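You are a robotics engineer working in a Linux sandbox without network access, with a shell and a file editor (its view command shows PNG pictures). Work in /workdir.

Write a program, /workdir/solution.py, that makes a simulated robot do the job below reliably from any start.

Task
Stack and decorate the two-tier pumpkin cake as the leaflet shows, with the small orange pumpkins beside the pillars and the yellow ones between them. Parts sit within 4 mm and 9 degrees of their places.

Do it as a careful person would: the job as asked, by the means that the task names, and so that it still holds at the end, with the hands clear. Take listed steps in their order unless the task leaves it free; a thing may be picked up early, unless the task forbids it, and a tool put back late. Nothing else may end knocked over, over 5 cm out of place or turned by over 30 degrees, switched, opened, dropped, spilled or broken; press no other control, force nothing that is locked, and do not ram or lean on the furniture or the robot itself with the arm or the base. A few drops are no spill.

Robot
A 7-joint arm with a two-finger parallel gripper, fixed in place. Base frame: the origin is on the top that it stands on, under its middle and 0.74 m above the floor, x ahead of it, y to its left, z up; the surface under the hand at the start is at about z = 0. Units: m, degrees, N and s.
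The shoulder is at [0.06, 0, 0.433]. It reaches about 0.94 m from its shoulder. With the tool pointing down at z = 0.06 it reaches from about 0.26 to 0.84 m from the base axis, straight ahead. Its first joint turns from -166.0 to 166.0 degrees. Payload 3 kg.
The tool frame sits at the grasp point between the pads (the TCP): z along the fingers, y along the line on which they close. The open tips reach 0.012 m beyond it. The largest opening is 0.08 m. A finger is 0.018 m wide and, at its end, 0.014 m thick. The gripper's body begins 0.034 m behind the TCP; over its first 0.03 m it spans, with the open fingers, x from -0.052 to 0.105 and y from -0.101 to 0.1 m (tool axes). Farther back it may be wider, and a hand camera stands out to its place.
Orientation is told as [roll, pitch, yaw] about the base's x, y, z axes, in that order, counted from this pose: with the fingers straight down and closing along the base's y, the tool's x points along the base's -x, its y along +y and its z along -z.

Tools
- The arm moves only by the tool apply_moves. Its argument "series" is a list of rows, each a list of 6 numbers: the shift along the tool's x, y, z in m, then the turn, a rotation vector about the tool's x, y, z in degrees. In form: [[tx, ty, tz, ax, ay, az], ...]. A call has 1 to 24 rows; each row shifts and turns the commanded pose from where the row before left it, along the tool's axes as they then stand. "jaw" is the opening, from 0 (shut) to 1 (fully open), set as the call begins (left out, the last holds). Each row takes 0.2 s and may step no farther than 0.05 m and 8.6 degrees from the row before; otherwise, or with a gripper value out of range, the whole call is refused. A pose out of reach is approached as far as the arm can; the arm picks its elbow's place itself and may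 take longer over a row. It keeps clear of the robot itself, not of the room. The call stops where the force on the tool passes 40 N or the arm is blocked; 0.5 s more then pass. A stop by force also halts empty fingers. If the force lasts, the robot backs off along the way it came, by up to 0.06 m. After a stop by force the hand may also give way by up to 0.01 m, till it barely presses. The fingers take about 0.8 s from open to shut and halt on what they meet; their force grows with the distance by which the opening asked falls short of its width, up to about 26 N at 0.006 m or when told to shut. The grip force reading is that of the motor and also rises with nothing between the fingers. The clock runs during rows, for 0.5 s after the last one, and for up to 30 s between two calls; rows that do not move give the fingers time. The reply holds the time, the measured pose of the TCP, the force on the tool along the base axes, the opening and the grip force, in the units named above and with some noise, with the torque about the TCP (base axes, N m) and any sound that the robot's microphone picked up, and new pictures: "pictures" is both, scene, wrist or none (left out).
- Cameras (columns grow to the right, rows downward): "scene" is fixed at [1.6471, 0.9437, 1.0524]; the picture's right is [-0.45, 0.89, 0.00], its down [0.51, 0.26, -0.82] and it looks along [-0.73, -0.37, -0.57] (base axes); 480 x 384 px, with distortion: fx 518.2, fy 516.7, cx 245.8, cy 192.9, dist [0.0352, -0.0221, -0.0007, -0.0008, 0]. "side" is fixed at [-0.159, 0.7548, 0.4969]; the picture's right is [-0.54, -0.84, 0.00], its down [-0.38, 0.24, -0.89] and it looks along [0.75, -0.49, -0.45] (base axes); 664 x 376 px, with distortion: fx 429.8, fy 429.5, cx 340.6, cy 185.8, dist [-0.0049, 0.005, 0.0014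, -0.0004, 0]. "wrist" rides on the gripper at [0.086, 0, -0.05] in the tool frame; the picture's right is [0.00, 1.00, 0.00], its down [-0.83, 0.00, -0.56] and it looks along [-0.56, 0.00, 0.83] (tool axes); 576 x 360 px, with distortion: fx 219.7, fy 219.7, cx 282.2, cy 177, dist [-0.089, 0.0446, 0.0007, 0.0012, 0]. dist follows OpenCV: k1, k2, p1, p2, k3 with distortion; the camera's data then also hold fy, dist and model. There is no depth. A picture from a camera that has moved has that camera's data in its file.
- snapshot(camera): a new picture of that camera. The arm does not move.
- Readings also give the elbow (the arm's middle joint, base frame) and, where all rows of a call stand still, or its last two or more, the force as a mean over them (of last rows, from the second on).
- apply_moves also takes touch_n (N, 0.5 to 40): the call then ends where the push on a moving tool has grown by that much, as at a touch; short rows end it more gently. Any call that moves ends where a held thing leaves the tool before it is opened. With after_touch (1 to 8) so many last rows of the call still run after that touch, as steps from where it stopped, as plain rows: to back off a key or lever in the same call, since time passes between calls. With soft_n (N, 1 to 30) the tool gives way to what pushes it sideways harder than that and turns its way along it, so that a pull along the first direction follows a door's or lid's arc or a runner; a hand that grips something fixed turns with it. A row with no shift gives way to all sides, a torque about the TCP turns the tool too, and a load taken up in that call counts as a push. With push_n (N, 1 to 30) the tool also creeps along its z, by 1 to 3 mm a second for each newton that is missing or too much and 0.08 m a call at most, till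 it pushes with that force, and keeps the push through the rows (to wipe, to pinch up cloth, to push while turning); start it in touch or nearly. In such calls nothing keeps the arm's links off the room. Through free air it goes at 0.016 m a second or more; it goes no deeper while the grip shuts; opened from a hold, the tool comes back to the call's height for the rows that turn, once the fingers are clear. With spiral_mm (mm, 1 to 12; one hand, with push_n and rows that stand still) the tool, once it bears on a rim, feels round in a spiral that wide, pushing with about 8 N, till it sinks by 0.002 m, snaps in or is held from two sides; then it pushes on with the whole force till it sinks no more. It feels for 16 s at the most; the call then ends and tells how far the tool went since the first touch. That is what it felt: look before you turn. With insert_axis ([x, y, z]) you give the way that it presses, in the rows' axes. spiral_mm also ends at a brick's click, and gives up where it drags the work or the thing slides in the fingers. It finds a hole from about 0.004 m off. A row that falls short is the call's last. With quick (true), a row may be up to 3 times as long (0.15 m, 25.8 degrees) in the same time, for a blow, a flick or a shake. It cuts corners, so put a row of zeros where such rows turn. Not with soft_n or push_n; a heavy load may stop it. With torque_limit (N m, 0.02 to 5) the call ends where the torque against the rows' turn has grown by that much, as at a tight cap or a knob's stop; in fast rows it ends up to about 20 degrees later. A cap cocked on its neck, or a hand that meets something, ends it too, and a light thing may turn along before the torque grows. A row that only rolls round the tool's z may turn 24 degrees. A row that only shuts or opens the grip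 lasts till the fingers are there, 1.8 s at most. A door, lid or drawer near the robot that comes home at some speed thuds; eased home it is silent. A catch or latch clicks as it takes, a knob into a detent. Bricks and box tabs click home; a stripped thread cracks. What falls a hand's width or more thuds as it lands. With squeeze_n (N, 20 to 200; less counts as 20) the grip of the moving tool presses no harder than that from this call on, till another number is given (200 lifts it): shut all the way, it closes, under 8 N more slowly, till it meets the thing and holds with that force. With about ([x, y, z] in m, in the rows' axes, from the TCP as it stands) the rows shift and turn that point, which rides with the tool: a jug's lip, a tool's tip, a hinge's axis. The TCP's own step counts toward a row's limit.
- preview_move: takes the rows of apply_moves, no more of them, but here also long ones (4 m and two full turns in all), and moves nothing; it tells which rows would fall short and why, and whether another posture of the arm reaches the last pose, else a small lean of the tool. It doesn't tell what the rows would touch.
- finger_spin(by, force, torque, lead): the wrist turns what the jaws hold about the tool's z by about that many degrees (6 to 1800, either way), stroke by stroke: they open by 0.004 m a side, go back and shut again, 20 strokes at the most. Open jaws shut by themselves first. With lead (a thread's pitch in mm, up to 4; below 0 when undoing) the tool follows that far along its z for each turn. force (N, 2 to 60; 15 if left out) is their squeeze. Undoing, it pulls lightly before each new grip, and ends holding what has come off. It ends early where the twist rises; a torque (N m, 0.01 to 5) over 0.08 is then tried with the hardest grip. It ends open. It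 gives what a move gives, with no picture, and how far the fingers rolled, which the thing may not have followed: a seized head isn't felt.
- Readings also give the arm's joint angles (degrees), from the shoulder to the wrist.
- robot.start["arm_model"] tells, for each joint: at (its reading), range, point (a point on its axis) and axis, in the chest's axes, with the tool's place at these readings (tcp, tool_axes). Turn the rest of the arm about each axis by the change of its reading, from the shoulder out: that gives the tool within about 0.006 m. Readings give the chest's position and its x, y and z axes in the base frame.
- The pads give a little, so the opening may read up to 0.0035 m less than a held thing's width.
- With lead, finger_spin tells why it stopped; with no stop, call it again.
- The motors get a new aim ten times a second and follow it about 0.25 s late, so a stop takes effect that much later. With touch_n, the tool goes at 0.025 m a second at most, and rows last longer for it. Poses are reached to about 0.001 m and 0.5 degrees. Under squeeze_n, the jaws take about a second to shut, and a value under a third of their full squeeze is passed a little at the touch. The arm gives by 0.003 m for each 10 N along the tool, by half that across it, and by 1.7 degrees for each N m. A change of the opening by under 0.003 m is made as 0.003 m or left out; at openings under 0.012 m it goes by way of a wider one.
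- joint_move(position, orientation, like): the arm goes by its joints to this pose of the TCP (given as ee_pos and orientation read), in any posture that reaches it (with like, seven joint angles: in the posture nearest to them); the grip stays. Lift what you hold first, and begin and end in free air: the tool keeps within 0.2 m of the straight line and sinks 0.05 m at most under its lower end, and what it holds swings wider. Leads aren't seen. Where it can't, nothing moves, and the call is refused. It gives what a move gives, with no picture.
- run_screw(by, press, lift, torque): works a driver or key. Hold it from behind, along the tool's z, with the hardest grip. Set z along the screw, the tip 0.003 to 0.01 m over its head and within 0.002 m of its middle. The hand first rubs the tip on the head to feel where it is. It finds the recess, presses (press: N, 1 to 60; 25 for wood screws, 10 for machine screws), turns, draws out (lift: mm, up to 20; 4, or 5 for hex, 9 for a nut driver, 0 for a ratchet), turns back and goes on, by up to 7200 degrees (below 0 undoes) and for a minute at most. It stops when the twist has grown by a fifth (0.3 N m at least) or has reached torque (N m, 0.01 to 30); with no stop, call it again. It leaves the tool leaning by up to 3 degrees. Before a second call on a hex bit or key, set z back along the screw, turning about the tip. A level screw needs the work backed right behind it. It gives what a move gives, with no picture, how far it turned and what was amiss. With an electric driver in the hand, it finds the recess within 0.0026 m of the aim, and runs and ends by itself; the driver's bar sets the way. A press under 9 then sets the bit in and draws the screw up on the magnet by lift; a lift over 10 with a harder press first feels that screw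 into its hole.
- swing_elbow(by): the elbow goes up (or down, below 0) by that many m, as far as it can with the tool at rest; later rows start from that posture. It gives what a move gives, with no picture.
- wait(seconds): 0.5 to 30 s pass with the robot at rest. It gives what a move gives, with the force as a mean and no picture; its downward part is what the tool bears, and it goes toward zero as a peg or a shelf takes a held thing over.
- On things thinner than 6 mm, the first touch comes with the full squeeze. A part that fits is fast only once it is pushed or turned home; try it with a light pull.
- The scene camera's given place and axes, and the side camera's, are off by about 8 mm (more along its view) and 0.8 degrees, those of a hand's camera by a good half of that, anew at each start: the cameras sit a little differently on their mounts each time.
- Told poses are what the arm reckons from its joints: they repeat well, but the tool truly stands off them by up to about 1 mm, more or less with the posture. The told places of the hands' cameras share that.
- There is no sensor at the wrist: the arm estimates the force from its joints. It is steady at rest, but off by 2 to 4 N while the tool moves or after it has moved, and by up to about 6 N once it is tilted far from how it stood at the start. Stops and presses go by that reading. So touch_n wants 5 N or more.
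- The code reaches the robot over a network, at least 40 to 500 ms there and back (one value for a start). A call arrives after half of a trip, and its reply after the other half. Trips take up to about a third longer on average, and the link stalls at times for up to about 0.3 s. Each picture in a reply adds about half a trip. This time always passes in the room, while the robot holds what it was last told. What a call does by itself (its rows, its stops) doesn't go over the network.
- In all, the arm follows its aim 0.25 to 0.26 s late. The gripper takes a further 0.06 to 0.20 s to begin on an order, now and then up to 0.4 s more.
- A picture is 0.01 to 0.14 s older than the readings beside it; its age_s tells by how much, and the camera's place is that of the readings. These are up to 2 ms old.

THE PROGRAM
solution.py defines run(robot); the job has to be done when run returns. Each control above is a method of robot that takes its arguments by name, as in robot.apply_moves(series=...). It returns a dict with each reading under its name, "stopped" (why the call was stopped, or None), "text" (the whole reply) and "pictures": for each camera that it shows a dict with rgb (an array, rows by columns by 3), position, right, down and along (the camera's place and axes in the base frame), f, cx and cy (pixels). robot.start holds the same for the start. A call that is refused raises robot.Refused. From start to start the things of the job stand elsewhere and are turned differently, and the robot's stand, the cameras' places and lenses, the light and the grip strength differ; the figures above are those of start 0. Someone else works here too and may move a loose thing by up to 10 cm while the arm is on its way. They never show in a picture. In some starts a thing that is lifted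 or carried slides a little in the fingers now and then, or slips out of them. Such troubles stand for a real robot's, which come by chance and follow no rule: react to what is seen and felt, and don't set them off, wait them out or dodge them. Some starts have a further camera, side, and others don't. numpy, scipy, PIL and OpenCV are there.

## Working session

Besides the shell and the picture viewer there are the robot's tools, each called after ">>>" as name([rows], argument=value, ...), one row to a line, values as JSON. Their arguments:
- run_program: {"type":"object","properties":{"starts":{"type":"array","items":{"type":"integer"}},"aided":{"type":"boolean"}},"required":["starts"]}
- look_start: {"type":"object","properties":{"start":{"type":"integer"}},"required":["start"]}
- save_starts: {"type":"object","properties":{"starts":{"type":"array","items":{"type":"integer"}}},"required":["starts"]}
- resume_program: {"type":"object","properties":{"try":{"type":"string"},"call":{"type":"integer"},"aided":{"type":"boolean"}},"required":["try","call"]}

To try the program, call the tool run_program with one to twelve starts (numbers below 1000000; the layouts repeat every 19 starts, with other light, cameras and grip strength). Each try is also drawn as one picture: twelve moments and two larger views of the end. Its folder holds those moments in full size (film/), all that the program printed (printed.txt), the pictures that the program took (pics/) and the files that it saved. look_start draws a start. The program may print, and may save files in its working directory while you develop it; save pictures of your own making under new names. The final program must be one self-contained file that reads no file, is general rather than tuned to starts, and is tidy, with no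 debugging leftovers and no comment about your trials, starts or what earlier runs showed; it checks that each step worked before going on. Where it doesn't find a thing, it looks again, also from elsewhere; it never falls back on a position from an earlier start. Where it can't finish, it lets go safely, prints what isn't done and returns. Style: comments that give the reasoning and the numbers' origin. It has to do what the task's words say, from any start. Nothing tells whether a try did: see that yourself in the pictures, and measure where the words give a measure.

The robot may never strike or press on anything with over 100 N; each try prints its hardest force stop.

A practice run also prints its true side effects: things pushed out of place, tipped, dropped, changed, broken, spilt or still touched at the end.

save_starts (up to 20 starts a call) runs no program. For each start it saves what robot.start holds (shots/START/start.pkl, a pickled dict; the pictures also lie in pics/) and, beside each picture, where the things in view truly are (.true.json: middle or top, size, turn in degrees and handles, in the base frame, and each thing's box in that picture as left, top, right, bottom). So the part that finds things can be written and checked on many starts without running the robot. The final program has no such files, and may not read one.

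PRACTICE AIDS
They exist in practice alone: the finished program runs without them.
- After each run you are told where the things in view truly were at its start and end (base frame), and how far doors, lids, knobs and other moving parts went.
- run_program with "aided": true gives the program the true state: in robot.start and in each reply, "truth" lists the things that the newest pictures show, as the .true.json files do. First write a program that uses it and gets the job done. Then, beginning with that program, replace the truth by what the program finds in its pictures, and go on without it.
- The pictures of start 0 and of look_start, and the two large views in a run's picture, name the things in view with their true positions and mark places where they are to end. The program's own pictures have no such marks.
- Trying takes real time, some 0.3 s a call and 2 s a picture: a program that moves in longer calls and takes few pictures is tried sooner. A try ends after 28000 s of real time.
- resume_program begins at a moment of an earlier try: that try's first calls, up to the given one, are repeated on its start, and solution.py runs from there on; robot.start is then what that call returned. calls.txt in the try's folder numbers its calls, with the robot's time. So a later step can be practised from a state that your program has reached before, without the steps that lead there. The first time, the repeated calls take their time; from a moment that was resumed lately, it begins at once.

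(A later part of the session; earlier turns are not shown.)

```bash
cd /workdir; cat src/p1_arm.py src/p0_kit.py src/p2_plan.py
```

```text
"""Stacks and decorates the two-tier pumpkin cake, in the leaflet's order.

Lengths are in m, angles in degrees, forces in N; places are in the base frame, table at z = 0.
Sizes of the kit and of the hand are fixed; every place is found anew in the pictures.
"""
import contextlib
import functools
import itertools
from collections import namedtuple

import cv2
import numpy as np
from scipy.ndimage import gaussian_filter1d, map_coordinates
from scipy.optimize import least_squares
from scipy.spatial.transform import Rotation

UP = np.array([0.0, 0.0, 1.0])
FINGERS_DOWN = np.diag([-1.0, 1.0, -1.0])   # the tool's axes at orientation [0, 0, 0]
FULL_OPENING = 0.08


class Trouble(Exception):
    """A step did not work; the caller looks again and retries, or gives up."""


# ---------------------------------------------------------------------------------- geometry

def heading(azimuth):
    return np.array([np.cos(np.radians(azimuth)), np.sin(np.radians(azimuth)), 0.0])


def azimuth_of(v):
    return np.degrees(np.arctan2(v[1], v[0]))


def tilt_of(axis):
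    return np.degrees(np.arccos(np.clip(axis[2], -1, 1)))


def wrap(angle, period=360.0):
    return (angle + period / 2) % period - period / 2


def at_height(point, z):
    return np.array([point[0], point[1], z])


def apart(a, b):
    """Distance seen from above."""
    return np.hypot(a[0] - b[0], a[1] - b[1])


def unit(v):
    return v / np.linalg.norm(v, axis=-1, keepdims=True)


def turned(axis, angle):
    return Rotation.from_euler(axis, angle, degrees=True).as_matrix()


def leaning(yaw, lean):
    """Tool axes with level jaws and the fingers tipped by `lean` from straight down toward `yaw`."""
    return turned('z', yaw) @ turned('y', -lean) @ FINGERS_DOWN


def sideways(azimuth, pitch):
    """Tool axes with one finger above the other, coming from `azimuth`, `pitch` below level."""
    out, s, c = heading(azimuth), np.sin(np.radians(pitch)), np.cos(np.radians(pitch))
    y, z = c * UP - s * out, -c * out - s * UP
    return np.stack([np.cross(y, z), y, z], axis=1)


# --------------------------------------------------------------------------------------- arm

class Kinematics:
    """The arm as robot.start describes it; used to pick postures and to check their paths."""

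    def __init__(self, start):
        model, axes = start['arm_model'], np.array(start['chest axes']).T
        origin = np.array(start['chest position'])
        self.q0 = np.array(model['at'])
        self.low, self.high = np.array(model['range']).T
        self.points = np.array(model['point']) @ axes.T + origin
        self.axes = unit(np.array(model['axis']) @ axes.T)
        self.tcp = axes @ model['tcp'] + origin
        self.tool = Rotation.from_matrix(axes @ np.array(model['tool_axes']).T).as_matrix()

    def forward(self, q):
        """The tool's place and axes, and each joint's point and axis."""
        turns = Rotation.from_rotvec(self.axes * np.radians(q - self.q0)[:, None]).as_matrix()
        R, shift = np.eye(3), np.zeros(3)
        points, axes = np.empty((7, 3)), np.empty((7, 3))
        for i in range(7):
            points[i], axes[i] = R @ self.points[i] + shift, R @ self.axes[i]
            R = R @ turns[i]
            shift = points[i] - R @ self.points[i]
        return R @ self.tcp + shift, R @ self.tool, points, axes

    def inverse(self, p, R, seed):
        """Damped least squares; the spare joint keeps the elbow up and the joints off their ends."""
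        q = np.array(seed, float)
        for i in range(60):
            place, tool, points, axes = self.forward(q)
            error = np.r_[p - place, 0.3 * Rotation.from_matrix(R @ tool.T).as_rotvec()]
            if i > 14 and np.linalg.norm(error) < 2e-4:
                return q
            jacobian = np.vstack([np.cross(axes, place - points).T, 0.3 * axes.T])
            inverse = jacobian.T @ np.linalg.inv(jacobian @ jacobian.T + 1e-4 * np.eye(6))
            wish = 0.5 * (np.exp((self.low - q) / 8) - np.exp((q - self.high) / 8))
            wish[2] -= 0.8 * np.radians(q[2])
            change = inverse @ error + (i < 14) * (wish - inverse @ (jacobian @ wish))
            change *= min(1.0, 0.3 / (np.abs(change).max() + 1e-9))
            q = np.clip(q + np.degrees(change), self.low + 1, self.high - 1)
        return None

    def seeds(self, p, R):
        """First guesses: the arm turned toward the point, the wrist straight or bent either way."""
        toward = azimuth_of(p - self.points[0])
        if abs(R[2, 1]) > 0.7:
            left = np.sign(wrap(azimuth_of(R[:, 2]) - toward))
            return [np.array([toward - 10 * left, 50, 0, 100, 90 * left, 60, -90 + 35 * left])]
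        roll = (toward - azimuth_of(R[:, 1]) + 90 + 225) % 360 - 225
        return [np.array([toward, 20, 0, 125, 0, 45, roll])]

    def margin(self, q):
        return min((q - self.low).min(), (self.high - q).min())


def rows_between(p0, R0, p, R, step, turn):
    spin = Rotation.from_matrix(R0.T @ R).as_rotvec()
    count = max(1, int(np.ceil(max(np.linalg.norm(p - p0) / step, np.degrees(np.linalg.norm(spin)) / turn))))
    frames = [R0 @ Rotation.from_rotvec(spin * i / count).as_matrix() for i in range(count)]
    return [np.r_[frame.T @ (p - p0) / count, np.degrees(spin) / count].tolist() for frame in frames]


class Arm:
    """The robot's calls, with poses in the base frame."""

    def __init__(self, robot):
        self.robot, self.reply = robot, robot.start
        self.aim = self.p, self.R       # the commanded pose, from which the rows count
        self.trim = np.zeros(3)         # what has to be added to an aim for the tool to get there

    p = property(lambda self: np.array(self.reply['ee_pos']))
    R = property(lambda self: turned('xyz', self.reply['orientation']) @ FINGERS_DOWN)
    q = property(lambda self: np.array(self.reply['joint angles']))
    force = property(lambda self: np.array(self.reply['contact_force']))
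    width = property(lambda self: self.reply['grip_width'])
    squeeze = property(lambda self: self.reply['grip_force'])

    def move(self, p, R, step=0.02, turn=6.0, rest=0, through=(), **options):
        """Goes straight to the pose, `step` or `turn` per 0.2 s; returns why it was stopped, or None."""
        poses = [self.aim, *through, (p + self.trim, R)]
        rows = [row for a, b in zip(poses, poses[1:]) for row in rows_between(*a, *b, step, turn)] + [[0.0] * 6] * rest
        for first in range(0, len(rows), 24):
            self.reply = self.robot.apply_moves(series=rows[first:first + 24], **options)
            if self.reply['stopped']:
                self.aim, self.trim = (self.p, self.R), np.zeros(3)
                return self.reply['stopped']
        self.aim = p + self.trim, R
        return None

    def align(self, p, R, point=np.zeros(3)):
        """Goes to the pose and takes out what `point` (tool axes) is still off by, if over 0.4 mm."""
        stopped = self.move(p, R, step=0.006)
        for _ in range(2):
            error = p + R @ point - (self.p + self.R @ point)
            if stopped or np.linalg.norm(error) < 0.0004:
                break
            self.trim = self.trim + np.clip(error, -0.005, 0.005)
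            stopped = self.move(p, R)
        return stopped

    def swing(self, p, R, q):
        """Goes by the joints to the pose, in the posture nearest to q."""
        angles = Rotation.from_matrix(R @ FINGERS_DOWN).as_euler('xyz', degrees=True)
        self.reply = self.robot.joint_move(position=p.tolist(), orientation=angles.tolist(), like=q.tolist())
        self.aim = (self.p, self.R) if self.reply['stopped'] else (p, R)
        self.trim = np.zeros(3)
        return self.reply['stopped']

    def stay(self, rows=1, **options):
        self.reply = self.robot.apply_moves(series=[[0.0] * 6] * rows, **options)
        if self.reply['stopped']:
            self.aim, self.trim = (self.p, self.R), np.zeros(3)

    def jaws(self, opening, **options):
        self.stay(3, jaw=float(np.clip(opening / FULL_OPENING, 0, 1)), **options)

    def order_rounded_down(self, opening):
        """The order near `opening` that the jaws, coming from fully open, overshoot the most.

        They stop on a grid of whole mm whose zero wanders from grip to grip; halving finds the
        order that is only just rounded down. The jaws must be in free air, and end open.
        """
        def reached(order):
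            self.jaws(order)
            width = self.width
            self.jaws(FULL_OPENING)
            return width

        low, high, width = opening, opening + 0.001, reached(opening)
        for _ in range(4):
            middle = (low + high) / 2
            low, high = (low, middle) if reached(middle) > width + 0.0005 else (middle, high)
        return low - 0.00003

    def wait(self, seconds):
        self.reply = self.robot.wait(seconds=seconds)

    def picture(self):
        """A still row first: a picture is up to 0.14 s older than the pose that comes with it."""
        self.stay(pictures='wrist')
        return self.reply['pictures']['wrist']


# ----------------------------------------------------------------------------------- the kit

BOARD_TOP = 0.012
CAKE_TOP, CAKE_RADIUS = 0.078, 0.103                  # the large tier, with its piped edge
GOLD_TOP, GOLD_RADIUS = 0.004, 0.122                  # the card under it
PILLAR_RING, PUMPKIN_RING = 0.045, 0.081              # the circles that its holes lie on
PILLAR_HOLE, PICK_HOLE, PILLAR_MOUTH, STICK_HOLE = 0.0082, 0.0029, 0.005, 0.0045    # radii
PILLAR_TOP = 0.127
PEDESTAL_TOP, PEDESTAL_RADIUS = 0.052, 0.03
PLATE_RADIUS, PLATE_THICKNESS, PEG_LENGTH = 0.068, 0.004, 0.012
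TIER_RADIUS, TIER_HEIGHT = 0.047, 0.054               # the small tier, from the plate's underside
TIER_TOP = PILLAR_TOP + TIER_HEIGHT
SPONGE_HEIGHTS = (0.013, 0.024, 0.026, 0.028, 0.030, 0.042, 0.044)
CREAM_EDGES = ((0.016, 1), (0.0214, -1), (0.0333, 1), (0.0387, -1))     # height; +1: the cream is above
TIER_BOARD = ((-0.115, -0.1), (0.185, 0.1))           # corners, from the pedestal, x toward the pillars
LEAFLET_SIZE, LEAFLET_LEAN, LEAFLET_TOP = np.array([0.42, 0.308]), 30.5, 0.27    # the tallest thing
# Behind the leaflet's lower edge: the front and the underside of a wall shelf, and the wall.
SHELF, WALL = (0.17, 0.68), (0.33, 0.0)

# A part that stands upright in a holder and goes upright into a hole. foot, top, holder (its rim)
# and grip (the TCP) are heights while it is in the holder; `sunk` is how deep it goes into its hole.
# The grip is deep, with pad to spare if the part slides in it. Leans: pillars
# stand at the edge of the reach, so the fingers point outward; for pumpkins the hand leans away
# from the pillars and the camera looks down on the hole; the stick stands close under the robot's
# plate and is taken almost from the side, with the pads' front half (`short`).
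Kind = namedtuple('Kind', 'name radius foot top holder grip short sunk opening leans')
PILLAR = Kind('pillar', 0.008, 0.012, 0.127, 0.027, 0.113, 0.0, 0.066, 0.036, (15, 25, 35))
ORANGE = Kind('orange pumpkin', 0.0125, 0.014, 0.058, 0.034, 0.046, 0.0, 0.020, 0.040, (-15, -22))
YELLOW = ORANGE._replace(name='yellow pumpkin')
LARGE = Kind('large pumpkin', 0.022, 0.014, 0.068, 0.034, 0.052, 0.0, 0.020, 0.060, (-15, -25, -35))
STICK = Kind('cinnamon stick', 0.004, 0.012, 0.052, 0.027, 0.041, 0.004, 0.014, 0.020, (-40, -48, -55, -62))
RODS = (PILLAR, STICK)              # alike at both ends
HOLES = {PILLAR: PILLAR_HOLE, ORANGE: PICK_HOLE, YELLOW: PICK_HOLE, LARGE: PICK_HOLE, STICK: STICK_HOLE}
ON_PICK, ON_FLANK, ON_STEM = 66, 90, 136        # the tilts at which a fallen pumpkin comes to rest

# A hole in the large tier: the part that it takes, its circle and its azimuth from a pillar's hole.
Place = namedtuple('Place', 'kind ring angle')
PLACES = [Place(kind, ring, angle + offset)
          for kind, ring, offset in ((PILLAR, PILLAR_RING, 0), (ORANGE, PUMPKIN_RING, 0), (YELLOW, PUMPKIN_RING, 60))
          for angle in (0, 120, 240)]
TOPPINGS = [Place(LARGE, 0, 0), Place(STICK, 0, 0)]     # on the small tier, one in the other

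Pose = namedtuple('Pose', 'middle yaw')


def seated_top(kind, height):
    """The height of a part's top when it stands in a hole whose rim is at `height`."""
    return height - kind.sunk + kind.top - kind.foot


class Disc(Pose):
    """The large tier; yaw is the azimuth of a pillar's hole."""

    def hole(self, place):
        return at_height(self.middle + place.ring * heading(self.yaw + place.angle), CAKE_TOP)


# ---------------------------------------------------------------------------- keeping clear

def shell(low, high, radius=0.0, pitch=0.012):
    """Balls (x, y, z, radius) over the faces of a box."""
    ticks = [np.linspace(a, b, int(np.ceil((b - a) / pitch)) + 1) for a, b in zip(low, high)]
    grid = np.stack(np.meshgrid(*ticks), axis=-1).reshape(-1, 3)
    grid = grid[(np.isclose(grid, low) | np.isclose(grid, high)).any(axis=1)]
    return np.c_[grid, np.full(len(grid), radius)]


# The hand in the tool's axes, from the robot's data and its pictures.
HAND = np.vstack([
    shell([-0.012, -0.092, -0.094], [0.012, 0.092, -0.046], 0.010, 0.016),      # body, front
    shell([-0.020, -0.092, -0.094], [0.020, 0.092, -0.070], 0.011, 0.020),      # body, back
    shell([-0.048, -0.016, -0.075], [-0.030, 0.016, -0.039], 0.004, 0.018),     # box opposite the camera
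    shell([0.030, -0.004, -0.076], [0.074, 0.004, -0.054], 0.005),              # camera's bracket
    shell([0.076, -0.013, -0.078], [0.104, 0.013, -0.042], 0.004, 0.014),       # camera
    [[0, 0, z, 0.047] for z in (-0.125, -0.15, -0.18, -0.21, -0.245)],          # flange and wrist
    [[-0.035, -0.035, -0.127, 0.026], [-0.05, -0.05, -0.125, 0.026]],           # the wrist's bump
    [[0, y, -0.112, 0.012] for y in (0.05, 0.07, 0.09)]])                       # cable
FINGER = np.vstack([shell([-0.008, 0.001, -0.006], [0.008, 0.013, 0.011], 0.001, 0.006),
                    shell([-0.0085, 0.009, -0.018], [0.0085, 0.017, -0.012], 0.002, 0.009),
                    shell([-0.0085, 0.012, -0.034], [0.0085, 0.024, -0.025], 0.002, 0.009)])

# The black plate that carries the robot overhangs the table; its post stands at the back left.
STAND = (np.array([-0.022, 0.0475, 0.0845]), np.eye(3), np.array([0.168, 0.1675, 0.0155]))
STAND_POST = (-0.15, 0.17, 0.04, 0.0, 1.0)
TRUNK = (0.06, 0.0, 0.09, 0.0, 0.49)        # the robot itself, up to its shoulder


def hand_balls(opening):
    finger = FINGER + [0, opening / 2, 0, 0]
    return np.vstack([HAND, finger, finger * [1, -1, 1, 1]])


def posed(balls, p, R):
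    return np.c_[balls[:, :3] @ R.T + p, balls[:, 3]]


def forearm_balls(points, axes):
    """The wrist joints, the plate along the forearm's side, the forearm and the elbow."""
    wrist, along, side = points[4], axes[4], axes[5]
    elbow = points[3] + (wrist - points[3]) @ axes[3] * axes[3]
    balls = [(0, 0, 0.055), (0, 0.04, 0.056), (0, 0.078, 0.055), (0.05, 0.09, 0.04), (0.1, 0.08, 0.04),
             (0.15, 0.06, 0.045), (0.19, 0.02, 0.06), (0.24, 0, 0.06), (0.3, 0, 0.06)]
    return np.array([[*(wrist - back * along + out * side), r] for back, out, r in balls]
                    + [[*(wrist + 0.045 * unit(points[6] - wrist)), 0.055]]
                    + [[*(elbow + out * axes[3]), 0.065] for out in (-0.05, 0.05)])


def box_gap(balls, middle, axes, half):
    out = np.abs((balls[:, :3] - middle) @ axes) - half
    return (np.linalg.norm(out.clip(0), axis=1) + out.max(axis=1).clip(None, 0) - balls[:, 3]).min()


class Obstacles:
    """Upright drums (x, y, radius, bottom, top) and boxes (middle, axes, half sizes) over a floor.

    The boxes of the `room` are kept apart, as the arm may start right beside them.
    """

    def __init__(self, drums=(), boxes=(), floor=0.0, room=()):
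        self.drums = np.array([STAND_POST, TRUNK, *drums], float)
        self.boxes, self.floor, self.room = [STAND, *boxes], floor, room

    def gap(self, balls):
        x, y, z, r = balls.T[:, :, None]
        cx, cy, radius, bottom, top = self.drums.T
        side, above = np.hypot(x - cx, y - cy) - radius, np.maximum(z - top, bottom - z)
        to_drums = np.hypot(side.clip(0), above.clip(0)) + np.maximum(side, above).clip(None, 0) - r
        return min(to_drums.min(), (z - r).min() - self.floor, *(box_gap(balls, *box) for box in self.boxes))

    def room_gap(self, balls):
        return min((box_gap(balls, *box) for box in self.room), default=1.0)

    def gap_along(self, way, least=-1.0):
        """The least gap at the way's poses; it is not followed further once under `least`."""
        gap = np.inf
        for (p, R), balls in zip(way.poses, way.balls):
            gap = min(gap, self.gap(posed(balls, p, R)))
            if gap < least:
                break
        return gap


# One way of doing something: the tool's poses on it and the balls that ride with the tool at each.
Way = namedtuple('Way', 'cost poses balls note q', defaults=(None, None))


class Planner:
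    """Chooses among ways by their room to spare, and finds joint paths between them."""

    AMPLE = 0.012       # more room than this is no better: places are known to a few mm
    UPRIGHT = -10       # the shoulder leans farther back than this only where nothing else will do

    def __init__(self, arm):
        self.arm, self.kin = arm, Kinematics(arm.robot.start)

    def sound(self, q):
        """The room behind the robot is unseen, so the elbow stays over the base or ahead of it."""
        return q is not None and self.kin.margin(q) > 4 and q[1] > -25 and abs(q[2]) < 35

    def posture(self, p, R, seed=None):
        for start in self.kin.seeds(p, R) if seed is None else [seed]:
            q = self.kin.inverse(p, R, start)
            if self.sound(q):
                return q
        return None

    def arm_gap(self, q, obstacles):
        balls = forearm_balls(*self.kin.forward(q)[2:])
        return min(obstacles.gap(balls), obstacles.room_gap(balls))

    def best(self, ways, obstacles, least=0.001):
        """The cheapest way in reach, with its first posture; None if there is none."""
        best = None
        for way in sorted(ways, key=lambda w: w.cost):
            if best and way.cost >= best.cost:
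                break
            gap = min(self.AMPLE, obstacles.gap_along(way, least))
            way = way._replace(cost=way.cost + 2 * (1 - gap / self.AMPLE) ** 2)
            if gap < least or best and way.cost >= best.cost:
                continue
            postures = []
            for p, R in way.poses:
                q = self.posture(p, R, postures[-1] if postures else None)
                if q is None or self.arm_gap(q, obstacles) < least + 0.003:
                    break
                postures.append(q)
            else:
                cramped = max(0.0, 1 - min(map(self.kin.margin, postures)) / 20)
                room = min(self.arm_gap(q, obstacles) for q in postures)
                cost = (way.cost + 0.5 * cramped ** 2 + 2 * max(0.0, 1 - room / (2 * self.AMPLE)) ** 2
                        + np.abs(postures[0] - self.arm.q).max() / 1500 + abs(postures[0][2]) / 150
                        + max(0.0, 20 - min(abs(q[5]) for q in postures)) / 100
                        + max(0.0, self.UPRIGHT - min(q[1] for q in postures)))
                if not best or cost < best.cost:
                    best = way._replace(cost=cost, q=postures[0])
        return best

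    def gaps_at(self, q, balls, obstacles):
        """To the things and to the room."""
        p, R, points, axes = self.kin.forward(q)
        balls = np.vstack([posed(balls, p, R), forearm_balls(points, axes)])
        return np.array([obstacles.gap(balls), obstacles.room_gap(balls)])

    def leg_is_free(self, qa, qb, balls, obstacles):
        """Joints move evenly; 20 mm of room is asked for, or nearly as much as the ends have."""
        need = np.minimum(0.02, np.minimum(*(self.gaps_at(q, balls, obstacles) for q in (qa, qb))) - 0.002)
        steps = np.linspace(qa, qb, int(np.abs(qb - qa).max() / 3) + 6)
        return all((self.gaps_at(q, balls, obstacles) >= need).all() for q in steps[1:-1])

    def route(self, p, R, q, balls, obstacles):
        """Stops on the way to a pose: direct if free, else over ever higher points above both ends.

        Last of all it also goes by a pose high over the table, where the wrist has room to turn.
        """
        arm = self.arm

        def raised(place, tool, posture, z):
            outward = heading(azimuth_of(place))
            for shift in [out * outward for out in (0.0, 0.05, 0.1, -0.05)] + [-0.12 * tool[:, 2]]:
                via = at_height(place + shift, z)
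                lifted = self.posture(via, tool, posture) if z > place[2] + 0.01 else None
                if (lifted is not None and lifted[1] > self.UPRIGHT and self.gaps_at(lifted, balls, obstacles).min() > 0.015
                        and self.leg_is_free(posture, lifted, balls, obstacles)):
                    return [(via, tool, lifted)]
            return []

        aloft = np.array([(arm.q[0] + q[0]) / 2, 10, 0, 100, 0, 70, (arm.q[6] + q[6]) / 2])
        top = max(arm.p[2], p[2])
        for between in ([], [(*self.kin.forward(aloft)[:2], aloft)]):
            for z in (0.0, top, top + 0.04, top + 0.08, top + 0.13, top + 0.19):
                stops = raised(arm.p, arm.R, arm.q, z) + between + raised(p, R, q, z) + [(p, R, q)]
                postures = [arm.q] + [stop[2] for stop in stops]
                if all(self.leg_is_free(a, b, balls, obstacles) for a, b in zip(postures, postures[1:])):
                    return stops
        raise Trouble('no free path for the arm')

    def swing(self, p, R, q, splits=2):
        """A joint move that the robot refuses as too wide is made in halves."""
        try:
            return self.arm.swing(p, R, q)
        except self.arm.robot.Refused as refusal:
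            if not splits:
                raise Trouble(f'the arm refused a move ({refusal})')
        half = (self.arm.q + q) / 2
        return self.swing(*self.kin.forward(half)[:2], half, splits - 1) or self.swing(p, R, q, splits - 1)

    def glide(self, p, R, q):
        """The path of a joint move at 0.1 m/s: a part that slips at a joint move's speed flies off the table."""
        steps = np.linspace(self.arm.q, q, int(np.abs(q - self.arm.q).max() / 6) + 2)[1:-1]
        return self.arm.move(p, R, through=[self.kin.forward(step)[:2] for step in steps]) or self.swing(p, R, q)

    def travel(self, way, obstacles, balls, laden):
        """Goes to the way's first pose; returns why it was stopped, or None."""
        for stop in self.route(*way.poses[0], way.q, balls, obstacles):
            stopped = self.glide(*stop) if laden else self.swing(*stop)
            if stopped:
                return stopped
        return None
```

>>> run_program(starts=[208,210,211,218,224,212], aided=true)

```text
start 208: the program ran to its end; ended at 638 s after 395 calls; force stops 0; side effects: none; picture: runs/190_start208/film.png
truly, at the start (base frame, m): cake pillar middle [0.692, 0.386, 0.07], turned -179.0 degrees; cake pillar middle [0.757, 0.387, 0.07], turned -179.0 degrees; cake pillar middle [0.822, 0.388, 0.07], turned -179.0 degrees; small sugar pumpkin middle [0.262, 0.393, 0.036], turned 175.0 degrees; small sugar pumpkin middle [0.197, 0.399, 0.036], turned 175.0 degrees; small sugar pumpkin middle [0.191, 0.334, 0.036], turned 175.0 degrees; small sugar pumpkin middle [0.256, 0.328, 0.036], turned 175.0 degrees; small sugar pumpkin middle [0.132, 0.405, 0.036], turned 175.0 degrees; small sugar pumpkin middle [0.126, 0.34, 0.036], turned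 175.0 degrees; small cake tier middle [0.759, 0.237, 0.073], turned -179.0 degrees; large sugar pumpkin middle [0.222, 0.236, 0.041], turned 175.0 degrees; cinnamon stick middle [0.137, 0.244, 0.032], turned 175.0 degrees; cake leaflet middle [0.488, -0.028, 0.133], turned 179.0 degrees; large cake tier middle [0.465, 0.255, 0.039], turned -180.0 degrees; decoration board middle [0.187, 0.289, 0.017], turned 175.0 degrees
truly, at the end (base frame, m): cake pillar middle [0.465, 0.21, 0.07], turned -88.0 degrees; cake pillar middle [0.504, 0.278, 0.07], turned -123.0 degrees; cake pillar middle [0.426, 0.277, 0.07], turned -134.0 degrees; small sugar pumpkin middle [0.466, 0.174, 0.08], turned -6.0 degrees; small sugar pumpkin middle [0.535, 0.215, 0.08], turned 69.0 degrees; small sugar pumpkin middle [0.395, 0.296, 0.08], turned -112.0 degrees; small sugar pumpkin middle [0.465, 0.336, 0.08], turned -166.0 degrees; small sugar pumpkin middle [0.535, 0.295, 0.08], turned -179.0 degrees; small sugar pumpkin middle [0.394, 0.214, 0.08], turned 54.0 degrees; small cake tier middle [0.464, 0.256, 0.148], turned -60.0 degrees; large sugar pumpkin middle [0.464, 0.256, 0.188], turned 95.0 degrees; cinnamon stick middle [0.184, 0.269, 0.016], turned 114.0 degrees; large cake tier middle [0.465, 0.255, 0.039], turned -180.0 degrees; decoration board middle [0.187, 0.289, 0.017], turned 175.0 degrees; cake leaflet middle [0.488, -0.028, 0.133], turned 179.0 degrees; tier board middle [0.758, 0.272, 0.026], turned -179.0 degrees
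TROUBLE pick the cinnamon stick is not in the fingers
TROUBLE pick_up there is no free way to the fallen cinnamon stick
TROUBLE overview no free path for the arm
TROUBLE overview no free path for the arm
TROUBLE overview no free path for the arm
TROUBLE overview no free path for the arm
TROUBLE overview no free path for the arm
Stopped: no free path for the arm. Not done: cinnamon stick

start 210: the program ran to its end; ended at 729 s after 418 calls; force stops 0; side effects: none; picture: runs/190_start210/film.png
truly, at the start (base frame, m): cake pillar middle [0.724, -0.263, 0.07], turned 140.0 degrees; cake pillar middle [0.773, -0.305, 0.07], turned 140.0 degrees; cake pillar middle [0.823, -0.348, 0.07], turned 140.0 degrees; small sugar pumpkin middle [0.424, 0.072, 0.036], turned 138.0 degrees; small sugar pumpkin middle [0.376, 0.116, 0.036], turned 138.0 degrees; small sugar pumpkin middle [0.332, 0.068, 0.036], turned 138.0 degrees; small sugar pumpkin middle [0.38, 0.024, 0.036], turned 138.0 degrees; small sugar pumpkin middle [0.328, 0.16, 0.036], turned 138.0 degrees; small sugar pumpkin middle [0.284, 0.112, 0.036], turned 138.0 degrees; small cake tier middle [0.676, -0.42, 0.073], turned 140.0 degrees; large sugar pumpkin middle [0.297, -0.029, 0.041], turned 138.0 degrees; cinnamon stick middle [0.235, 0.028, 0.032], turned 138.0 degrees; cake leaflet middle [0.275, -0.379, 0.133], turned 134.0 degrees; large cake tier middle [0.474, -0.184, 0.039], turned 135.0 degrees
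truly, at the end (base frame, m): cake pillar middle [0.517, -0.196, 0.07], turned -115.0 degrees; cake pillar middle [0.463, -0.141, 0.07], turned -148.0 degrees; cake pillar middle [0.442, -0.216, 0.07], turned -143.0 degrees; small sugar pumpkin middle [0.552, -0.205, 0.08], turned 103.0 degrees; small sugar pumpkin middle [0.531, -0.126, 0.08], turned 122.0 degrees; small sugar pumpkin middle [0.417, -0.241, 0.08], turned -62.0 degrees; small sugar pumpkin middle [0.395, -0.162, 0.08], turned 106.0 degrees; small sugar pumpkin middle [0.453, -0.106, 0.08], turned 113.0 degrees; small sugar pumpkin middle [0.494, -0.262, 0.08], turned 104.0 degrees; small cake tier middle [0.474, -0.183, 0.148], turned -105.0 degrees; large sugar pumpkin middle [0.473, -0.184, 0.188], turned 177.0 degrees; cinnamon stick middle [0.474, -0.184, 0.221], turned 176.0 degrees; large cake tier middle [0.474, -0.184, 0.039], turned 135.0 degrees; cake leaflet middle [0.275, -0.379, 0.133], turned 134.0 degrees; decoration board middle [0.302, 0.035, 0.017], turned 138.0 degrees; tier board middle [0.699, -0.393, 0.026], turned 140.0 degrees

start 211: the program ran to its end; ended at 696 s after 423 calls; force stops 0; side effects: none; picture: runs/190_start211/film.png
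truly, at the start (base frame, m): cake pillar middle [0.682, 0.393, 0.07], turned 175.0 degrees; cake pillar middle [0.747, 0.386, 0.07], turned 175.0 degrees; cake pillar middle [0.812, 0.38, 0.07], turned 175.0 degrees; small sugar pumpkin middle [0.234, 0.394, 0.036], turned -177.0 degrees; small sugar pumpkin middle [0.169, 0.39, 0.036], turned -177.0 degrees; small sugar pumpkin middle [0.173, 0.325, 0.036], turned -177.0 degrees; small sugar pumpkin middle [0.238, 0.329, 0.036], turned -177.0 degrees; small sugar pumpkin middle [0.104, 0.386, 0.036], turned -177.0 degrees; small sugar pumpkin middle [0.108, 0.322, 0.036], turned -177.0 degrees; small cake tier middle [0.733, 0.237, 0.073], turned 175.0 degrees; large sugar pumpkin middle [0.218, 0.233, 0.041], turned -177.0 degrees; cinnamon stick middle [0.134, 0.228, 0.032], turned -177.0 degrees; large cake tier middle [0.465, 0.255, 0.039], turned -180.0 degrees; cake leaflet middle [0.403, -0.033, 0.133], turned 173.0 degrees; tier board middle [0.736, 0.272, 0.026], turned 175.0 degrees; decoration board middle [0.176, 0.28, 0.017], turned -177.0 degrees
truly, at the end (base frame, m): cake pillar middle [0.466, 0.21, 0.07], turned -20.0 degrees; cake pillar middle [0.504, 0.278, 0.07], turned -119.0 degrees; cake pillar middle [0.426, 0.278, 0.07], turned -65.0 degrees; small sugar pumpkin middle [0.465, 0.174, 0.08], turned 33.0 degrees; small sugar pumpkin middle [0.535, 0.214, 0.08], turned 79.0 degrees; small sugar pumpkin middle [0.395, 0.295, 0.08], turned 168.0 degrees; small sugar pumpkin middle [0.465, 0.337, 0.08], turned -157.0 degrees; small sugar pumpkin middle [0.535, 0.296, 0.08], turned 143.0 degrees; small sugar pumpkin middle [0.395, 0.215, 0.08], turned 64.0 degrees; small cake tier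 middle [0.465, 0.255, 0.148], turned -60.0 degrees; large sugar pumpkin middle [0.465, 0.255, 0.188], turned 103.0 degrees; cinnamon stick middle [0.465, 0.254, 0.221], turned -176.0 degrees; large cake tier middle [0.465, 0.255, 0.039], turned 180.0 degrees; cake leaflet middle [0.403, -0.033, 0.133], turned 173.0 degrees; tier board middle [0.736, 0.272, 0.026], turned 175.0 degrees; decoration board middle [0.176, 0.28, 0.017], turned -177.0 degrees

start 218: the program ran to its end; ended at 715 s after 405 calls; force stops 0; side effects: none; picture: runs/190_start218/film.png
truly, at the start (base frame, m): cake pillar middle [0.726, -0.249, 0.07], turned 131.0 degrees; cake pillar middle [0.769, -0.297, 0.07], turned 131.0 degrees; cake pillar middle [0.812, -0.346, 0.07], turned 131.0 degrees; small sugar pumpkin middle [0.419, 0.075, 0.036], turned 138.0 degrees; small sugar pumpkin middle [0.371, 0.119, 0.036], turned 138.0 degrees; small sugar pumpkin middle [0.327, 0.071, 0.036], turned 138.0 degrees; small sugar pumpkin middle [0.375, 0.027, 0.036], turned 138.0 degrees; small sugar pumpkin middle [0.323, 0.163, 0.036], turned 138.0 degrees; small sugar pumpkin middle [0.279, 0.115, 0.036], turned 138.0 degrees; small cake tier middle [0.657, -0.397, 0.073], turned 131.0 degrees; large sugar pumpkin middle [0.293, -0.026, 0.041], turned 138.0 degrees; cinnamon stick middle [0.23, 0.031, 0.032], turned 138.0 degrees; cake leaflet middle [0.262, -0.368, 0.133], turned 142.0 degrees; large cake tier middle [0.474, -0.184, 0.039], turned 135.0 degrees; tier board middle [0.683, -0.374, 0.026], turned 131.0 degrees
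truly, at the end (base frame, m): cake pillar middle [0.442, -0.216, 0.07], turned 155.0 degrees; cake pillar middle [0.518, -0.196, 0.07], turned -171.0 degrees; cake pillar middle [0.462, -0.14, 0.07], turned -146.0 degrees; small sugar pumpkin middle [0.416, -0.241, 0.08], turned -18.0 degrees; small sugar pumpkin middle [0.495, -0.263, 0.08], turned 63.0 degrees; small sugar pumpkin middle [0.453, -0.106, 0.08], turned 126.0 degrees; small sugar pumpkin middle [0.531, -0.126, 0.08], turned 124.0 degrees; small sugar pumpkin middle [0.552, -0.205, 0.08], turned 147.0 degrees; small sugar pumpkin middle [0.395, -0.163, 0.08], turned 63.0 degrees; small cake tier middle [0.474, -0.183, 0.148], turned -105.0 degrees; large sugar pumpkin middle [0.474, -0.183, 0.188], turned -179.0 degrees; cinnamon stick middle [0.473, -0.183, 0.221], turned 156.0 degrees; large cake tier middle [0.474, -0.184, 0.039], turned 135.0 degrees; cake leaflet middle [0.262, -0.368, 0.133], turned 142.0 degrees; tier board middle [0.683, -0.374, 0.026], turned 131.0 degrees; decoration board middle [0.297, 0.038, 0.017], turned 138.0 degrees

start 224: the program ran to its end; ended at 612 s after 409 calls; force stops 0; side effects: none; picture: runs/190_start224/film.png
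truly, at the start (base frame, m): cake pillar middle [0.698, 0.315, 0.07], turned -166.0 degrees; cake pillar middle [0.762, 0.331, 0.07], turned -166.0 degrees; cake pillar middle [0.825, 0.347, 0.07], turned -166.0 degrees; small sugar pumpkin middle [0.254, 0.372, 0.036], turned -178.0 degrees; small sugar pumpkin middle [0.189, 0.37, 0.036], turned -178.0 degrees; small sugar pumpkin middle [0.191, 0.305, 0.036], turned -178.0 degrees; small sugar pumpkin middle [0.256, 0.307, 0.036], turned -178.0 degrees; small sugar pumpkin middle [0.124, 0.368, 0.036], turned -178.0 degrees; small sugar pumpkin middle [0.126, 0.303, 0.036], turned -178.0 degrees; small cake tier middle [0.798, 0.186, 0.073], turned -166.0 degrees; large sugar pumpkin middle [0.234, 0.212, 0.041], turned -178.0 degrees; cinnamon stick middle [0.149, 0.209, 0.032], turned -178.0 degrees; decoration board middle [0.193, 0.26, 0.017], turned -178.0 degrees
truly, at the end (base frame, m): cake pillar middle [0.466, 0.16, 0.07], turned -43.0 degrees; cake pillar middle [0.504, 0.227, 0.07], turned -123.0 degrees; cake pillar middle [0.426, 0.227, 0.07], turned -48.0 degrees; small sugar pumpkin middle [0.465, 0.124, 0.08], turned 32.0 degrees; small sugar pumpkin middle [0.535, 0.164, 0.08], turned 92.0 degrees; small sugar pumpkin middle [0.395, 0.245, 0.08], turned 167.0 degrees; small sugar pumpkin middle [0.465, 0.286, 0.08], turned -168.0 degrees; small sugar pumpkin middle [0.536, 0.245, 0.08], turned 142.0 degrees; small sugar pumpkin middle [0.395, 0.164, 0.08], turned 137.0 degrees; small cake tier middle [0.465, 0.205, 0.148], turned -60.0 degrees; large sugar pumpkin middle [0.465, 0.206, 0.188], turned 117.0 degrees; cinnamon stick middle [0.465, 0.205, 0.221], turned -157.0 degrees;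 large cake tier middle [0.465, 0.205, 0.039], turned 180.0 degrees; cake leaflet middle [0.435, -0.077, 0.133], turned 178.0 degrees; decoration board middle [0.193, 0.26, 0.017], turned -178.0 degrees; tier board middle [0.79, 0.22, 0.026], turned -166.0 degrees

start 212: the program ran to its end; ended at 630 s after 408 calls; force stops 0; side effects: none; picture: runs/190_start212/film.png
truly, at the start (base frame, m): cake pillar middle [0.659, 0.374, 0.07], turned -175.0 degrees; cake pillar middle [0.724, 0.38, 0.07], turned -175.0 degrees; cake pillar middle [0.789, 0.385, 0.07], turned -175.0 degrees; small sugar pumpkin middle [0.244, 0.382, 0.036], turned -170.0 degrees; small sugar pumpkin middle [0.18, 0.371, 0.036], turned -170.0 degrees; small sugar pumpkin middle [0.191, 0.307, 0.036], turned -170.0 degrees; small sugar pumpkin middle [0.255, 0.318, 0.036], turned -170.0 degrees; small sugar pumpkin middle [0.116, 0.36, 0.036], turned -170.0 degrees; small sugar pumpkin middle [0.127, 0.296, 0.036], turned -170.0 degrees; small cake tier middle [0.736, 0.23, 0.073], turned -175.0 degrees; large sugar pumpkin middle [0.247, 0.22, 0.041], turned -170.0 degrees; cinnamon stick middle [0.164, 0.206, 0.032], turned -170.0 degrees; large cake tier middle [0.465, 0.255, 0.039], turned -180.0 degrees; decoration board middle [0.199, 0.263, 0.017], turned -170.0 degrees
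truly, at the end (base frame, m): cake pillar middle [0.504, 0.277, 0.07], turned -146.0 degrees; cake pillar middle [0.465, 0.21, 0.07], turned -83.0 degrees; cake pillar middle [0.426, 0.278, 0.07], turned -85.0 degrees; small sugar pumpkin middle [0.464, 0.174, 0.08], turned 25.0 degrees; small sugar pumpkin middle [0.535, 0.215, 0.08], turned 100.0 degrees; small sugar pumpkin middle [0.395, 0.295, 0.08], turned 175.0 degrees; small sugar pumpkin middle [0.465, 0.336, 0.08], turned -149.0 degrees; small sugar pumpkin middle [0.535, 0.296, 0.08], turned 177.0 degrees; small sugar pumpkin middle [0.395, 0.214, 0.08], turned 161.0 degrees; small cake tier middle [0.464, 0.256, 0.148], turned -60.0 degrees; large sugar pumpkin middle [0.464, 0.256, 0.188], turned 125.0 degrees; cinnamon stick middle [0.464, 0.256, 0.221], turned 148.0 degrees; large cake tier middle [0.465, 0.255, 0.039], turned -180.0 degrees; cake leaflet middle [0.487, -0.025, 0.133], turned -176.0 degrees; tier board middle [0.734, 0.265, 0.026], turned -175.0 degrees; decoration board middle [0.199, 0.263, 0.017], turned -170.0 degrees
```

```bash
cd /workdir; tail -22 runs/190_start208/log.txt | cut -c1-220; tail -32 runs/190_start208/all.txt | cut -c1-160; ls runs/190_start208 | tail -30 | tr '\n' ' '
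```

```text
  548 c345 stack_tier [0.465, 0.256, 0.148] -60.0 0
  563 c355 pick large pumpkin 0.0428 [ 54.  15.   2. 157.  -4.  33.  -0.]
  574 c360 come_over (array([0.8, 0.8, 1. ]), 0) slid [-0.5 -0.6 -0.9] [0. 0. 0.]
  592 c374 set_in [-1.2  1.4] [0.161, 0.215] 0
  605 c383    STOP apply_moves stopped in row 3: the held thing left the tool; the commanded pose is  [1.2, -0.3, 1.0]
  607 c383 TROUBLE in pick the cinnamon stick is not in the fingers pic 47
  607 c383 back_off 
  607 c383 check_holder False
  638 c395 find_fallen cinnamon stick (array([394.5, 332. , -50.4]), 'err', array([-210.5,  -63. ,   66.4]), 'tilt', 135, 90, 'share', np.float64(0.64))
  638 c395 TROUBLE in pick_up there is no free way to the fallen cinnamon stick pic 51
  638 c395 back_off 
  638 c395 TROUBLE in overview no free path for the arm pic 51
  638 c395 back_off 
  638 c395 TROUBLE in overview no free path for the arm pic 51
  638 c395 back_off 
  638 c395 TROUBLE in overview no free path for the arm pic 51
  638 c395 back_off 
  638 c395 TROUBLE in overview no free path for the arm pic 51
  638 c395 back_off 
  638 c395 TROUBLE in overview no free path for the arm pic 51
  638 c395 back_off 
  638 c395 END cpu 44
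364 apply 3  580.3 [0.4638, 0.2559, 0.2189] [-0.2, 25.0, -20.0] [1.5, -0.2, 2.4] 0.0428 26.2 
365 apply 3  581.6 [0.4637, 0.256, 0.2178] [-0.2, 25.0, -20.0] [1.9, 0.1, 1.3] 0.0428 26.3 
366 apply 3  582.9 [0.4636, 0.256, 0.2161] [-0.2, 25.0, -20.0] [0.8, 0.5, 0.7] 0.0428 25.6 
367 apply 3  584.1 [0.4634, 0.2561, 0.2149] [-0.2, 25.0, -20.0] [1.1, 0.9, 0.8] 0.0428 26.0 
368 apply 3  585.4 [0.4634, 0.2562, 0.213] [-0.2, 25.0, -20.0] [1.0, 0.0, 0.5] 0.0428 25.9 
369 apply 3  586.7 [0.4635, 0.256, 0.2107] [-0.2, 25.0, -20.0] [0.9, -0.4, 1.6] 0.0428 26.1 
370 apply 2  587.7 [0.4638, 0.2562, 0.2015] [-0.2, 25.0, -20.0] [0.2, 0.4, 0.5] 0.0428 26.2 
371 apply 3 jaw 0.0560 589.2 [0.4637, 0.2562, 0.2016] [-0.2, 25.0, -20.0] [0.2, 0.4, 1.0] 0.0559 0.1 
372 apply 3  590.5 [0.476, 0.2515, 0.2293] [-0.1, 24.9, -20.0] [0.9, 0.7, -1.3] 0.0559 0.1 
373 apply 2  591.5 [0.4756, 0.2513, 0.2597] [-0.1, 24.9, -20.0] [2.1, 0.4, -0.4] 0.0559 0.1 
374 apply 1  592.4 [0.4755, 0.2514, 0.2592] [-0.2, 25.0, -20.0] [2.1, 0.4, -0.5] 0.0559 0.1 
375 apply 3 jaw 0.0200 595.0 [0.4755, 0.2514, 0.2593] [-0.2, 25.0, -20.0] [2.1, 0.4, -0.4] 0.0199 0.0 
376 joint 0  596.8 [0.173, 0.2643, 0.2599] [0.0, 39.7, 29.9] [1.3, 1.2, 0.1] 0.0199 0.1 
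377 joint 0  598.5 [0.1731, 0.2638, 0.0901] [0.1, 40.0, 29.8] [1.0, 0.6, 1.5] 0.0199 0.0 
378 apply 1  599.4 [0.1731, 0.264, 0.0904] [0.1, 39.9, 29.8] [0.9, 0.8, 1.3] 0.0199 0.1 
379 apply 2  600.6 [0.1538, 0.2532, 0.0633] [0.1, 39.9, 29.8] [1.5, -0.4, 2.4] 0.0199 0.1 
380 apply 4  602.0 [0.1396, 0.2451, 0.044] [0.0, 39.9, 29.7] [1.9, 1.2, 1.2] 0.0199 0.1 
381 apply 3 jaw 0.0000 603.9 [0.1397, 0.2451, 0.044] [0.1, 39.9, 30.2] [2.8, 0.2, 1.5] 0.0061 23.0 
382 apply 3  605.2 [0.1393, 0.2452, 0.0604] [0.1, 39.9, 30.2] [0.7, 0.5, 1.1] 0.0061 22.3 
383 apply 3  606.7 [0.1675, 0.2611, 0.0994] [0.1, 39.9, 30.2] [1.2, -0.3, 1.0] 0.0 0.9 stopped in row 3: the held thing left th
384 joint 0  614.0 [0.1876, 0.3366, 0.2759] [0.0, -5.1, -104.9] [1.1, -0.4, -0.8] 0.0 1.1 
385 apply 1  614.9 [0.1876, 0.3366, 0.2758] [0.0, -5.1, -105.0] [1.2, -0.4, -0.9] 0.0 0.8 
386 joint 0  622.5 [0.3669, 0.311, 0.1349] [0.0, 1.0, -29.9] [1.3, -0.1, 0.3] 0.0 1.1 
387 apply 1  623.4 [0.3669, 0.311, 0.1349] [0.0, 1.0, -29.8] [1.3, -0.1, 0.3] 0.0 1.4 
388 joint 0  625.0 [0.3667, 0.3107, 0.2151] [0.1, 1.0, -29.8] [2.4, 1.6, 0.0] 0.0 1.1 
389 joint 0  629.3 [0.3227, 0.3366, 0.2147] [0.3, 11.0, 149.8] [0.0, -0.6, 0.8] 0.0 1.4 
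390 joint 0  630.6 [0.3225, 0.3369, 0.1308] [0.0, 10.8, 150.1] [1.0, 0.1, 1.4] 0.0 1.0 
391 apply 1  631.4 [0.3225, 0.3368, 0.1309] [-0.1, 10.8, 150.0] [1.1, 0.0, 1.3] 0.0 1.2 
392 joint 0  632.9 [0.3222, 0.3368, 0.1757] [-0.1, 10.7, 150.1] [0.2, 0.3, -0.3] 0.0 1.0 
393 joint 0  636.2 [0.3476, 0.3154, 0.1755] [0.1, -8.9, 29.8] [1.0, 0.6, 0.5] 0.0 0.6 
394 joint 0  637.4 [0.3475, 0.3151, 0.1355] [0.1, -9.1, 30.0] [-0.3, -0.4, 1.8] 0.0 1.1 
395 apply 1  638.2 [0.3476, 0.3148, 0.1355] [0.0, -9.2, 30.0] [-0.1, -0.1, 1.6] 0.0 0.8 
state014_add_part.txt state022_set_in.txt state039_add_part.txt state047_set_in.txt state066_add_part.txt state074_set_in.txt state093_add_part.txt state101_set_in.txt state125_add_part.txt state135_set_in.txt state155_add_part.txt state164_set_in.txt state183_add_part.txt state191_set_in.txt state212_add_part.txt state222_set_in.txt state241_add_part.txt state249_set_in.txt state268_stack_tier.txt state270_take_tier.txt state314_sight_held_tier.txt state316_sight_held_tier.txt state318_sight_held_tier.txt state320_sight_held_tier.txt state329_sight_held_tier.txt state345_add_part.txt state355_set_in.txt state374_add_part.txt state383_add_part.txt state395_survey.txt 
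```

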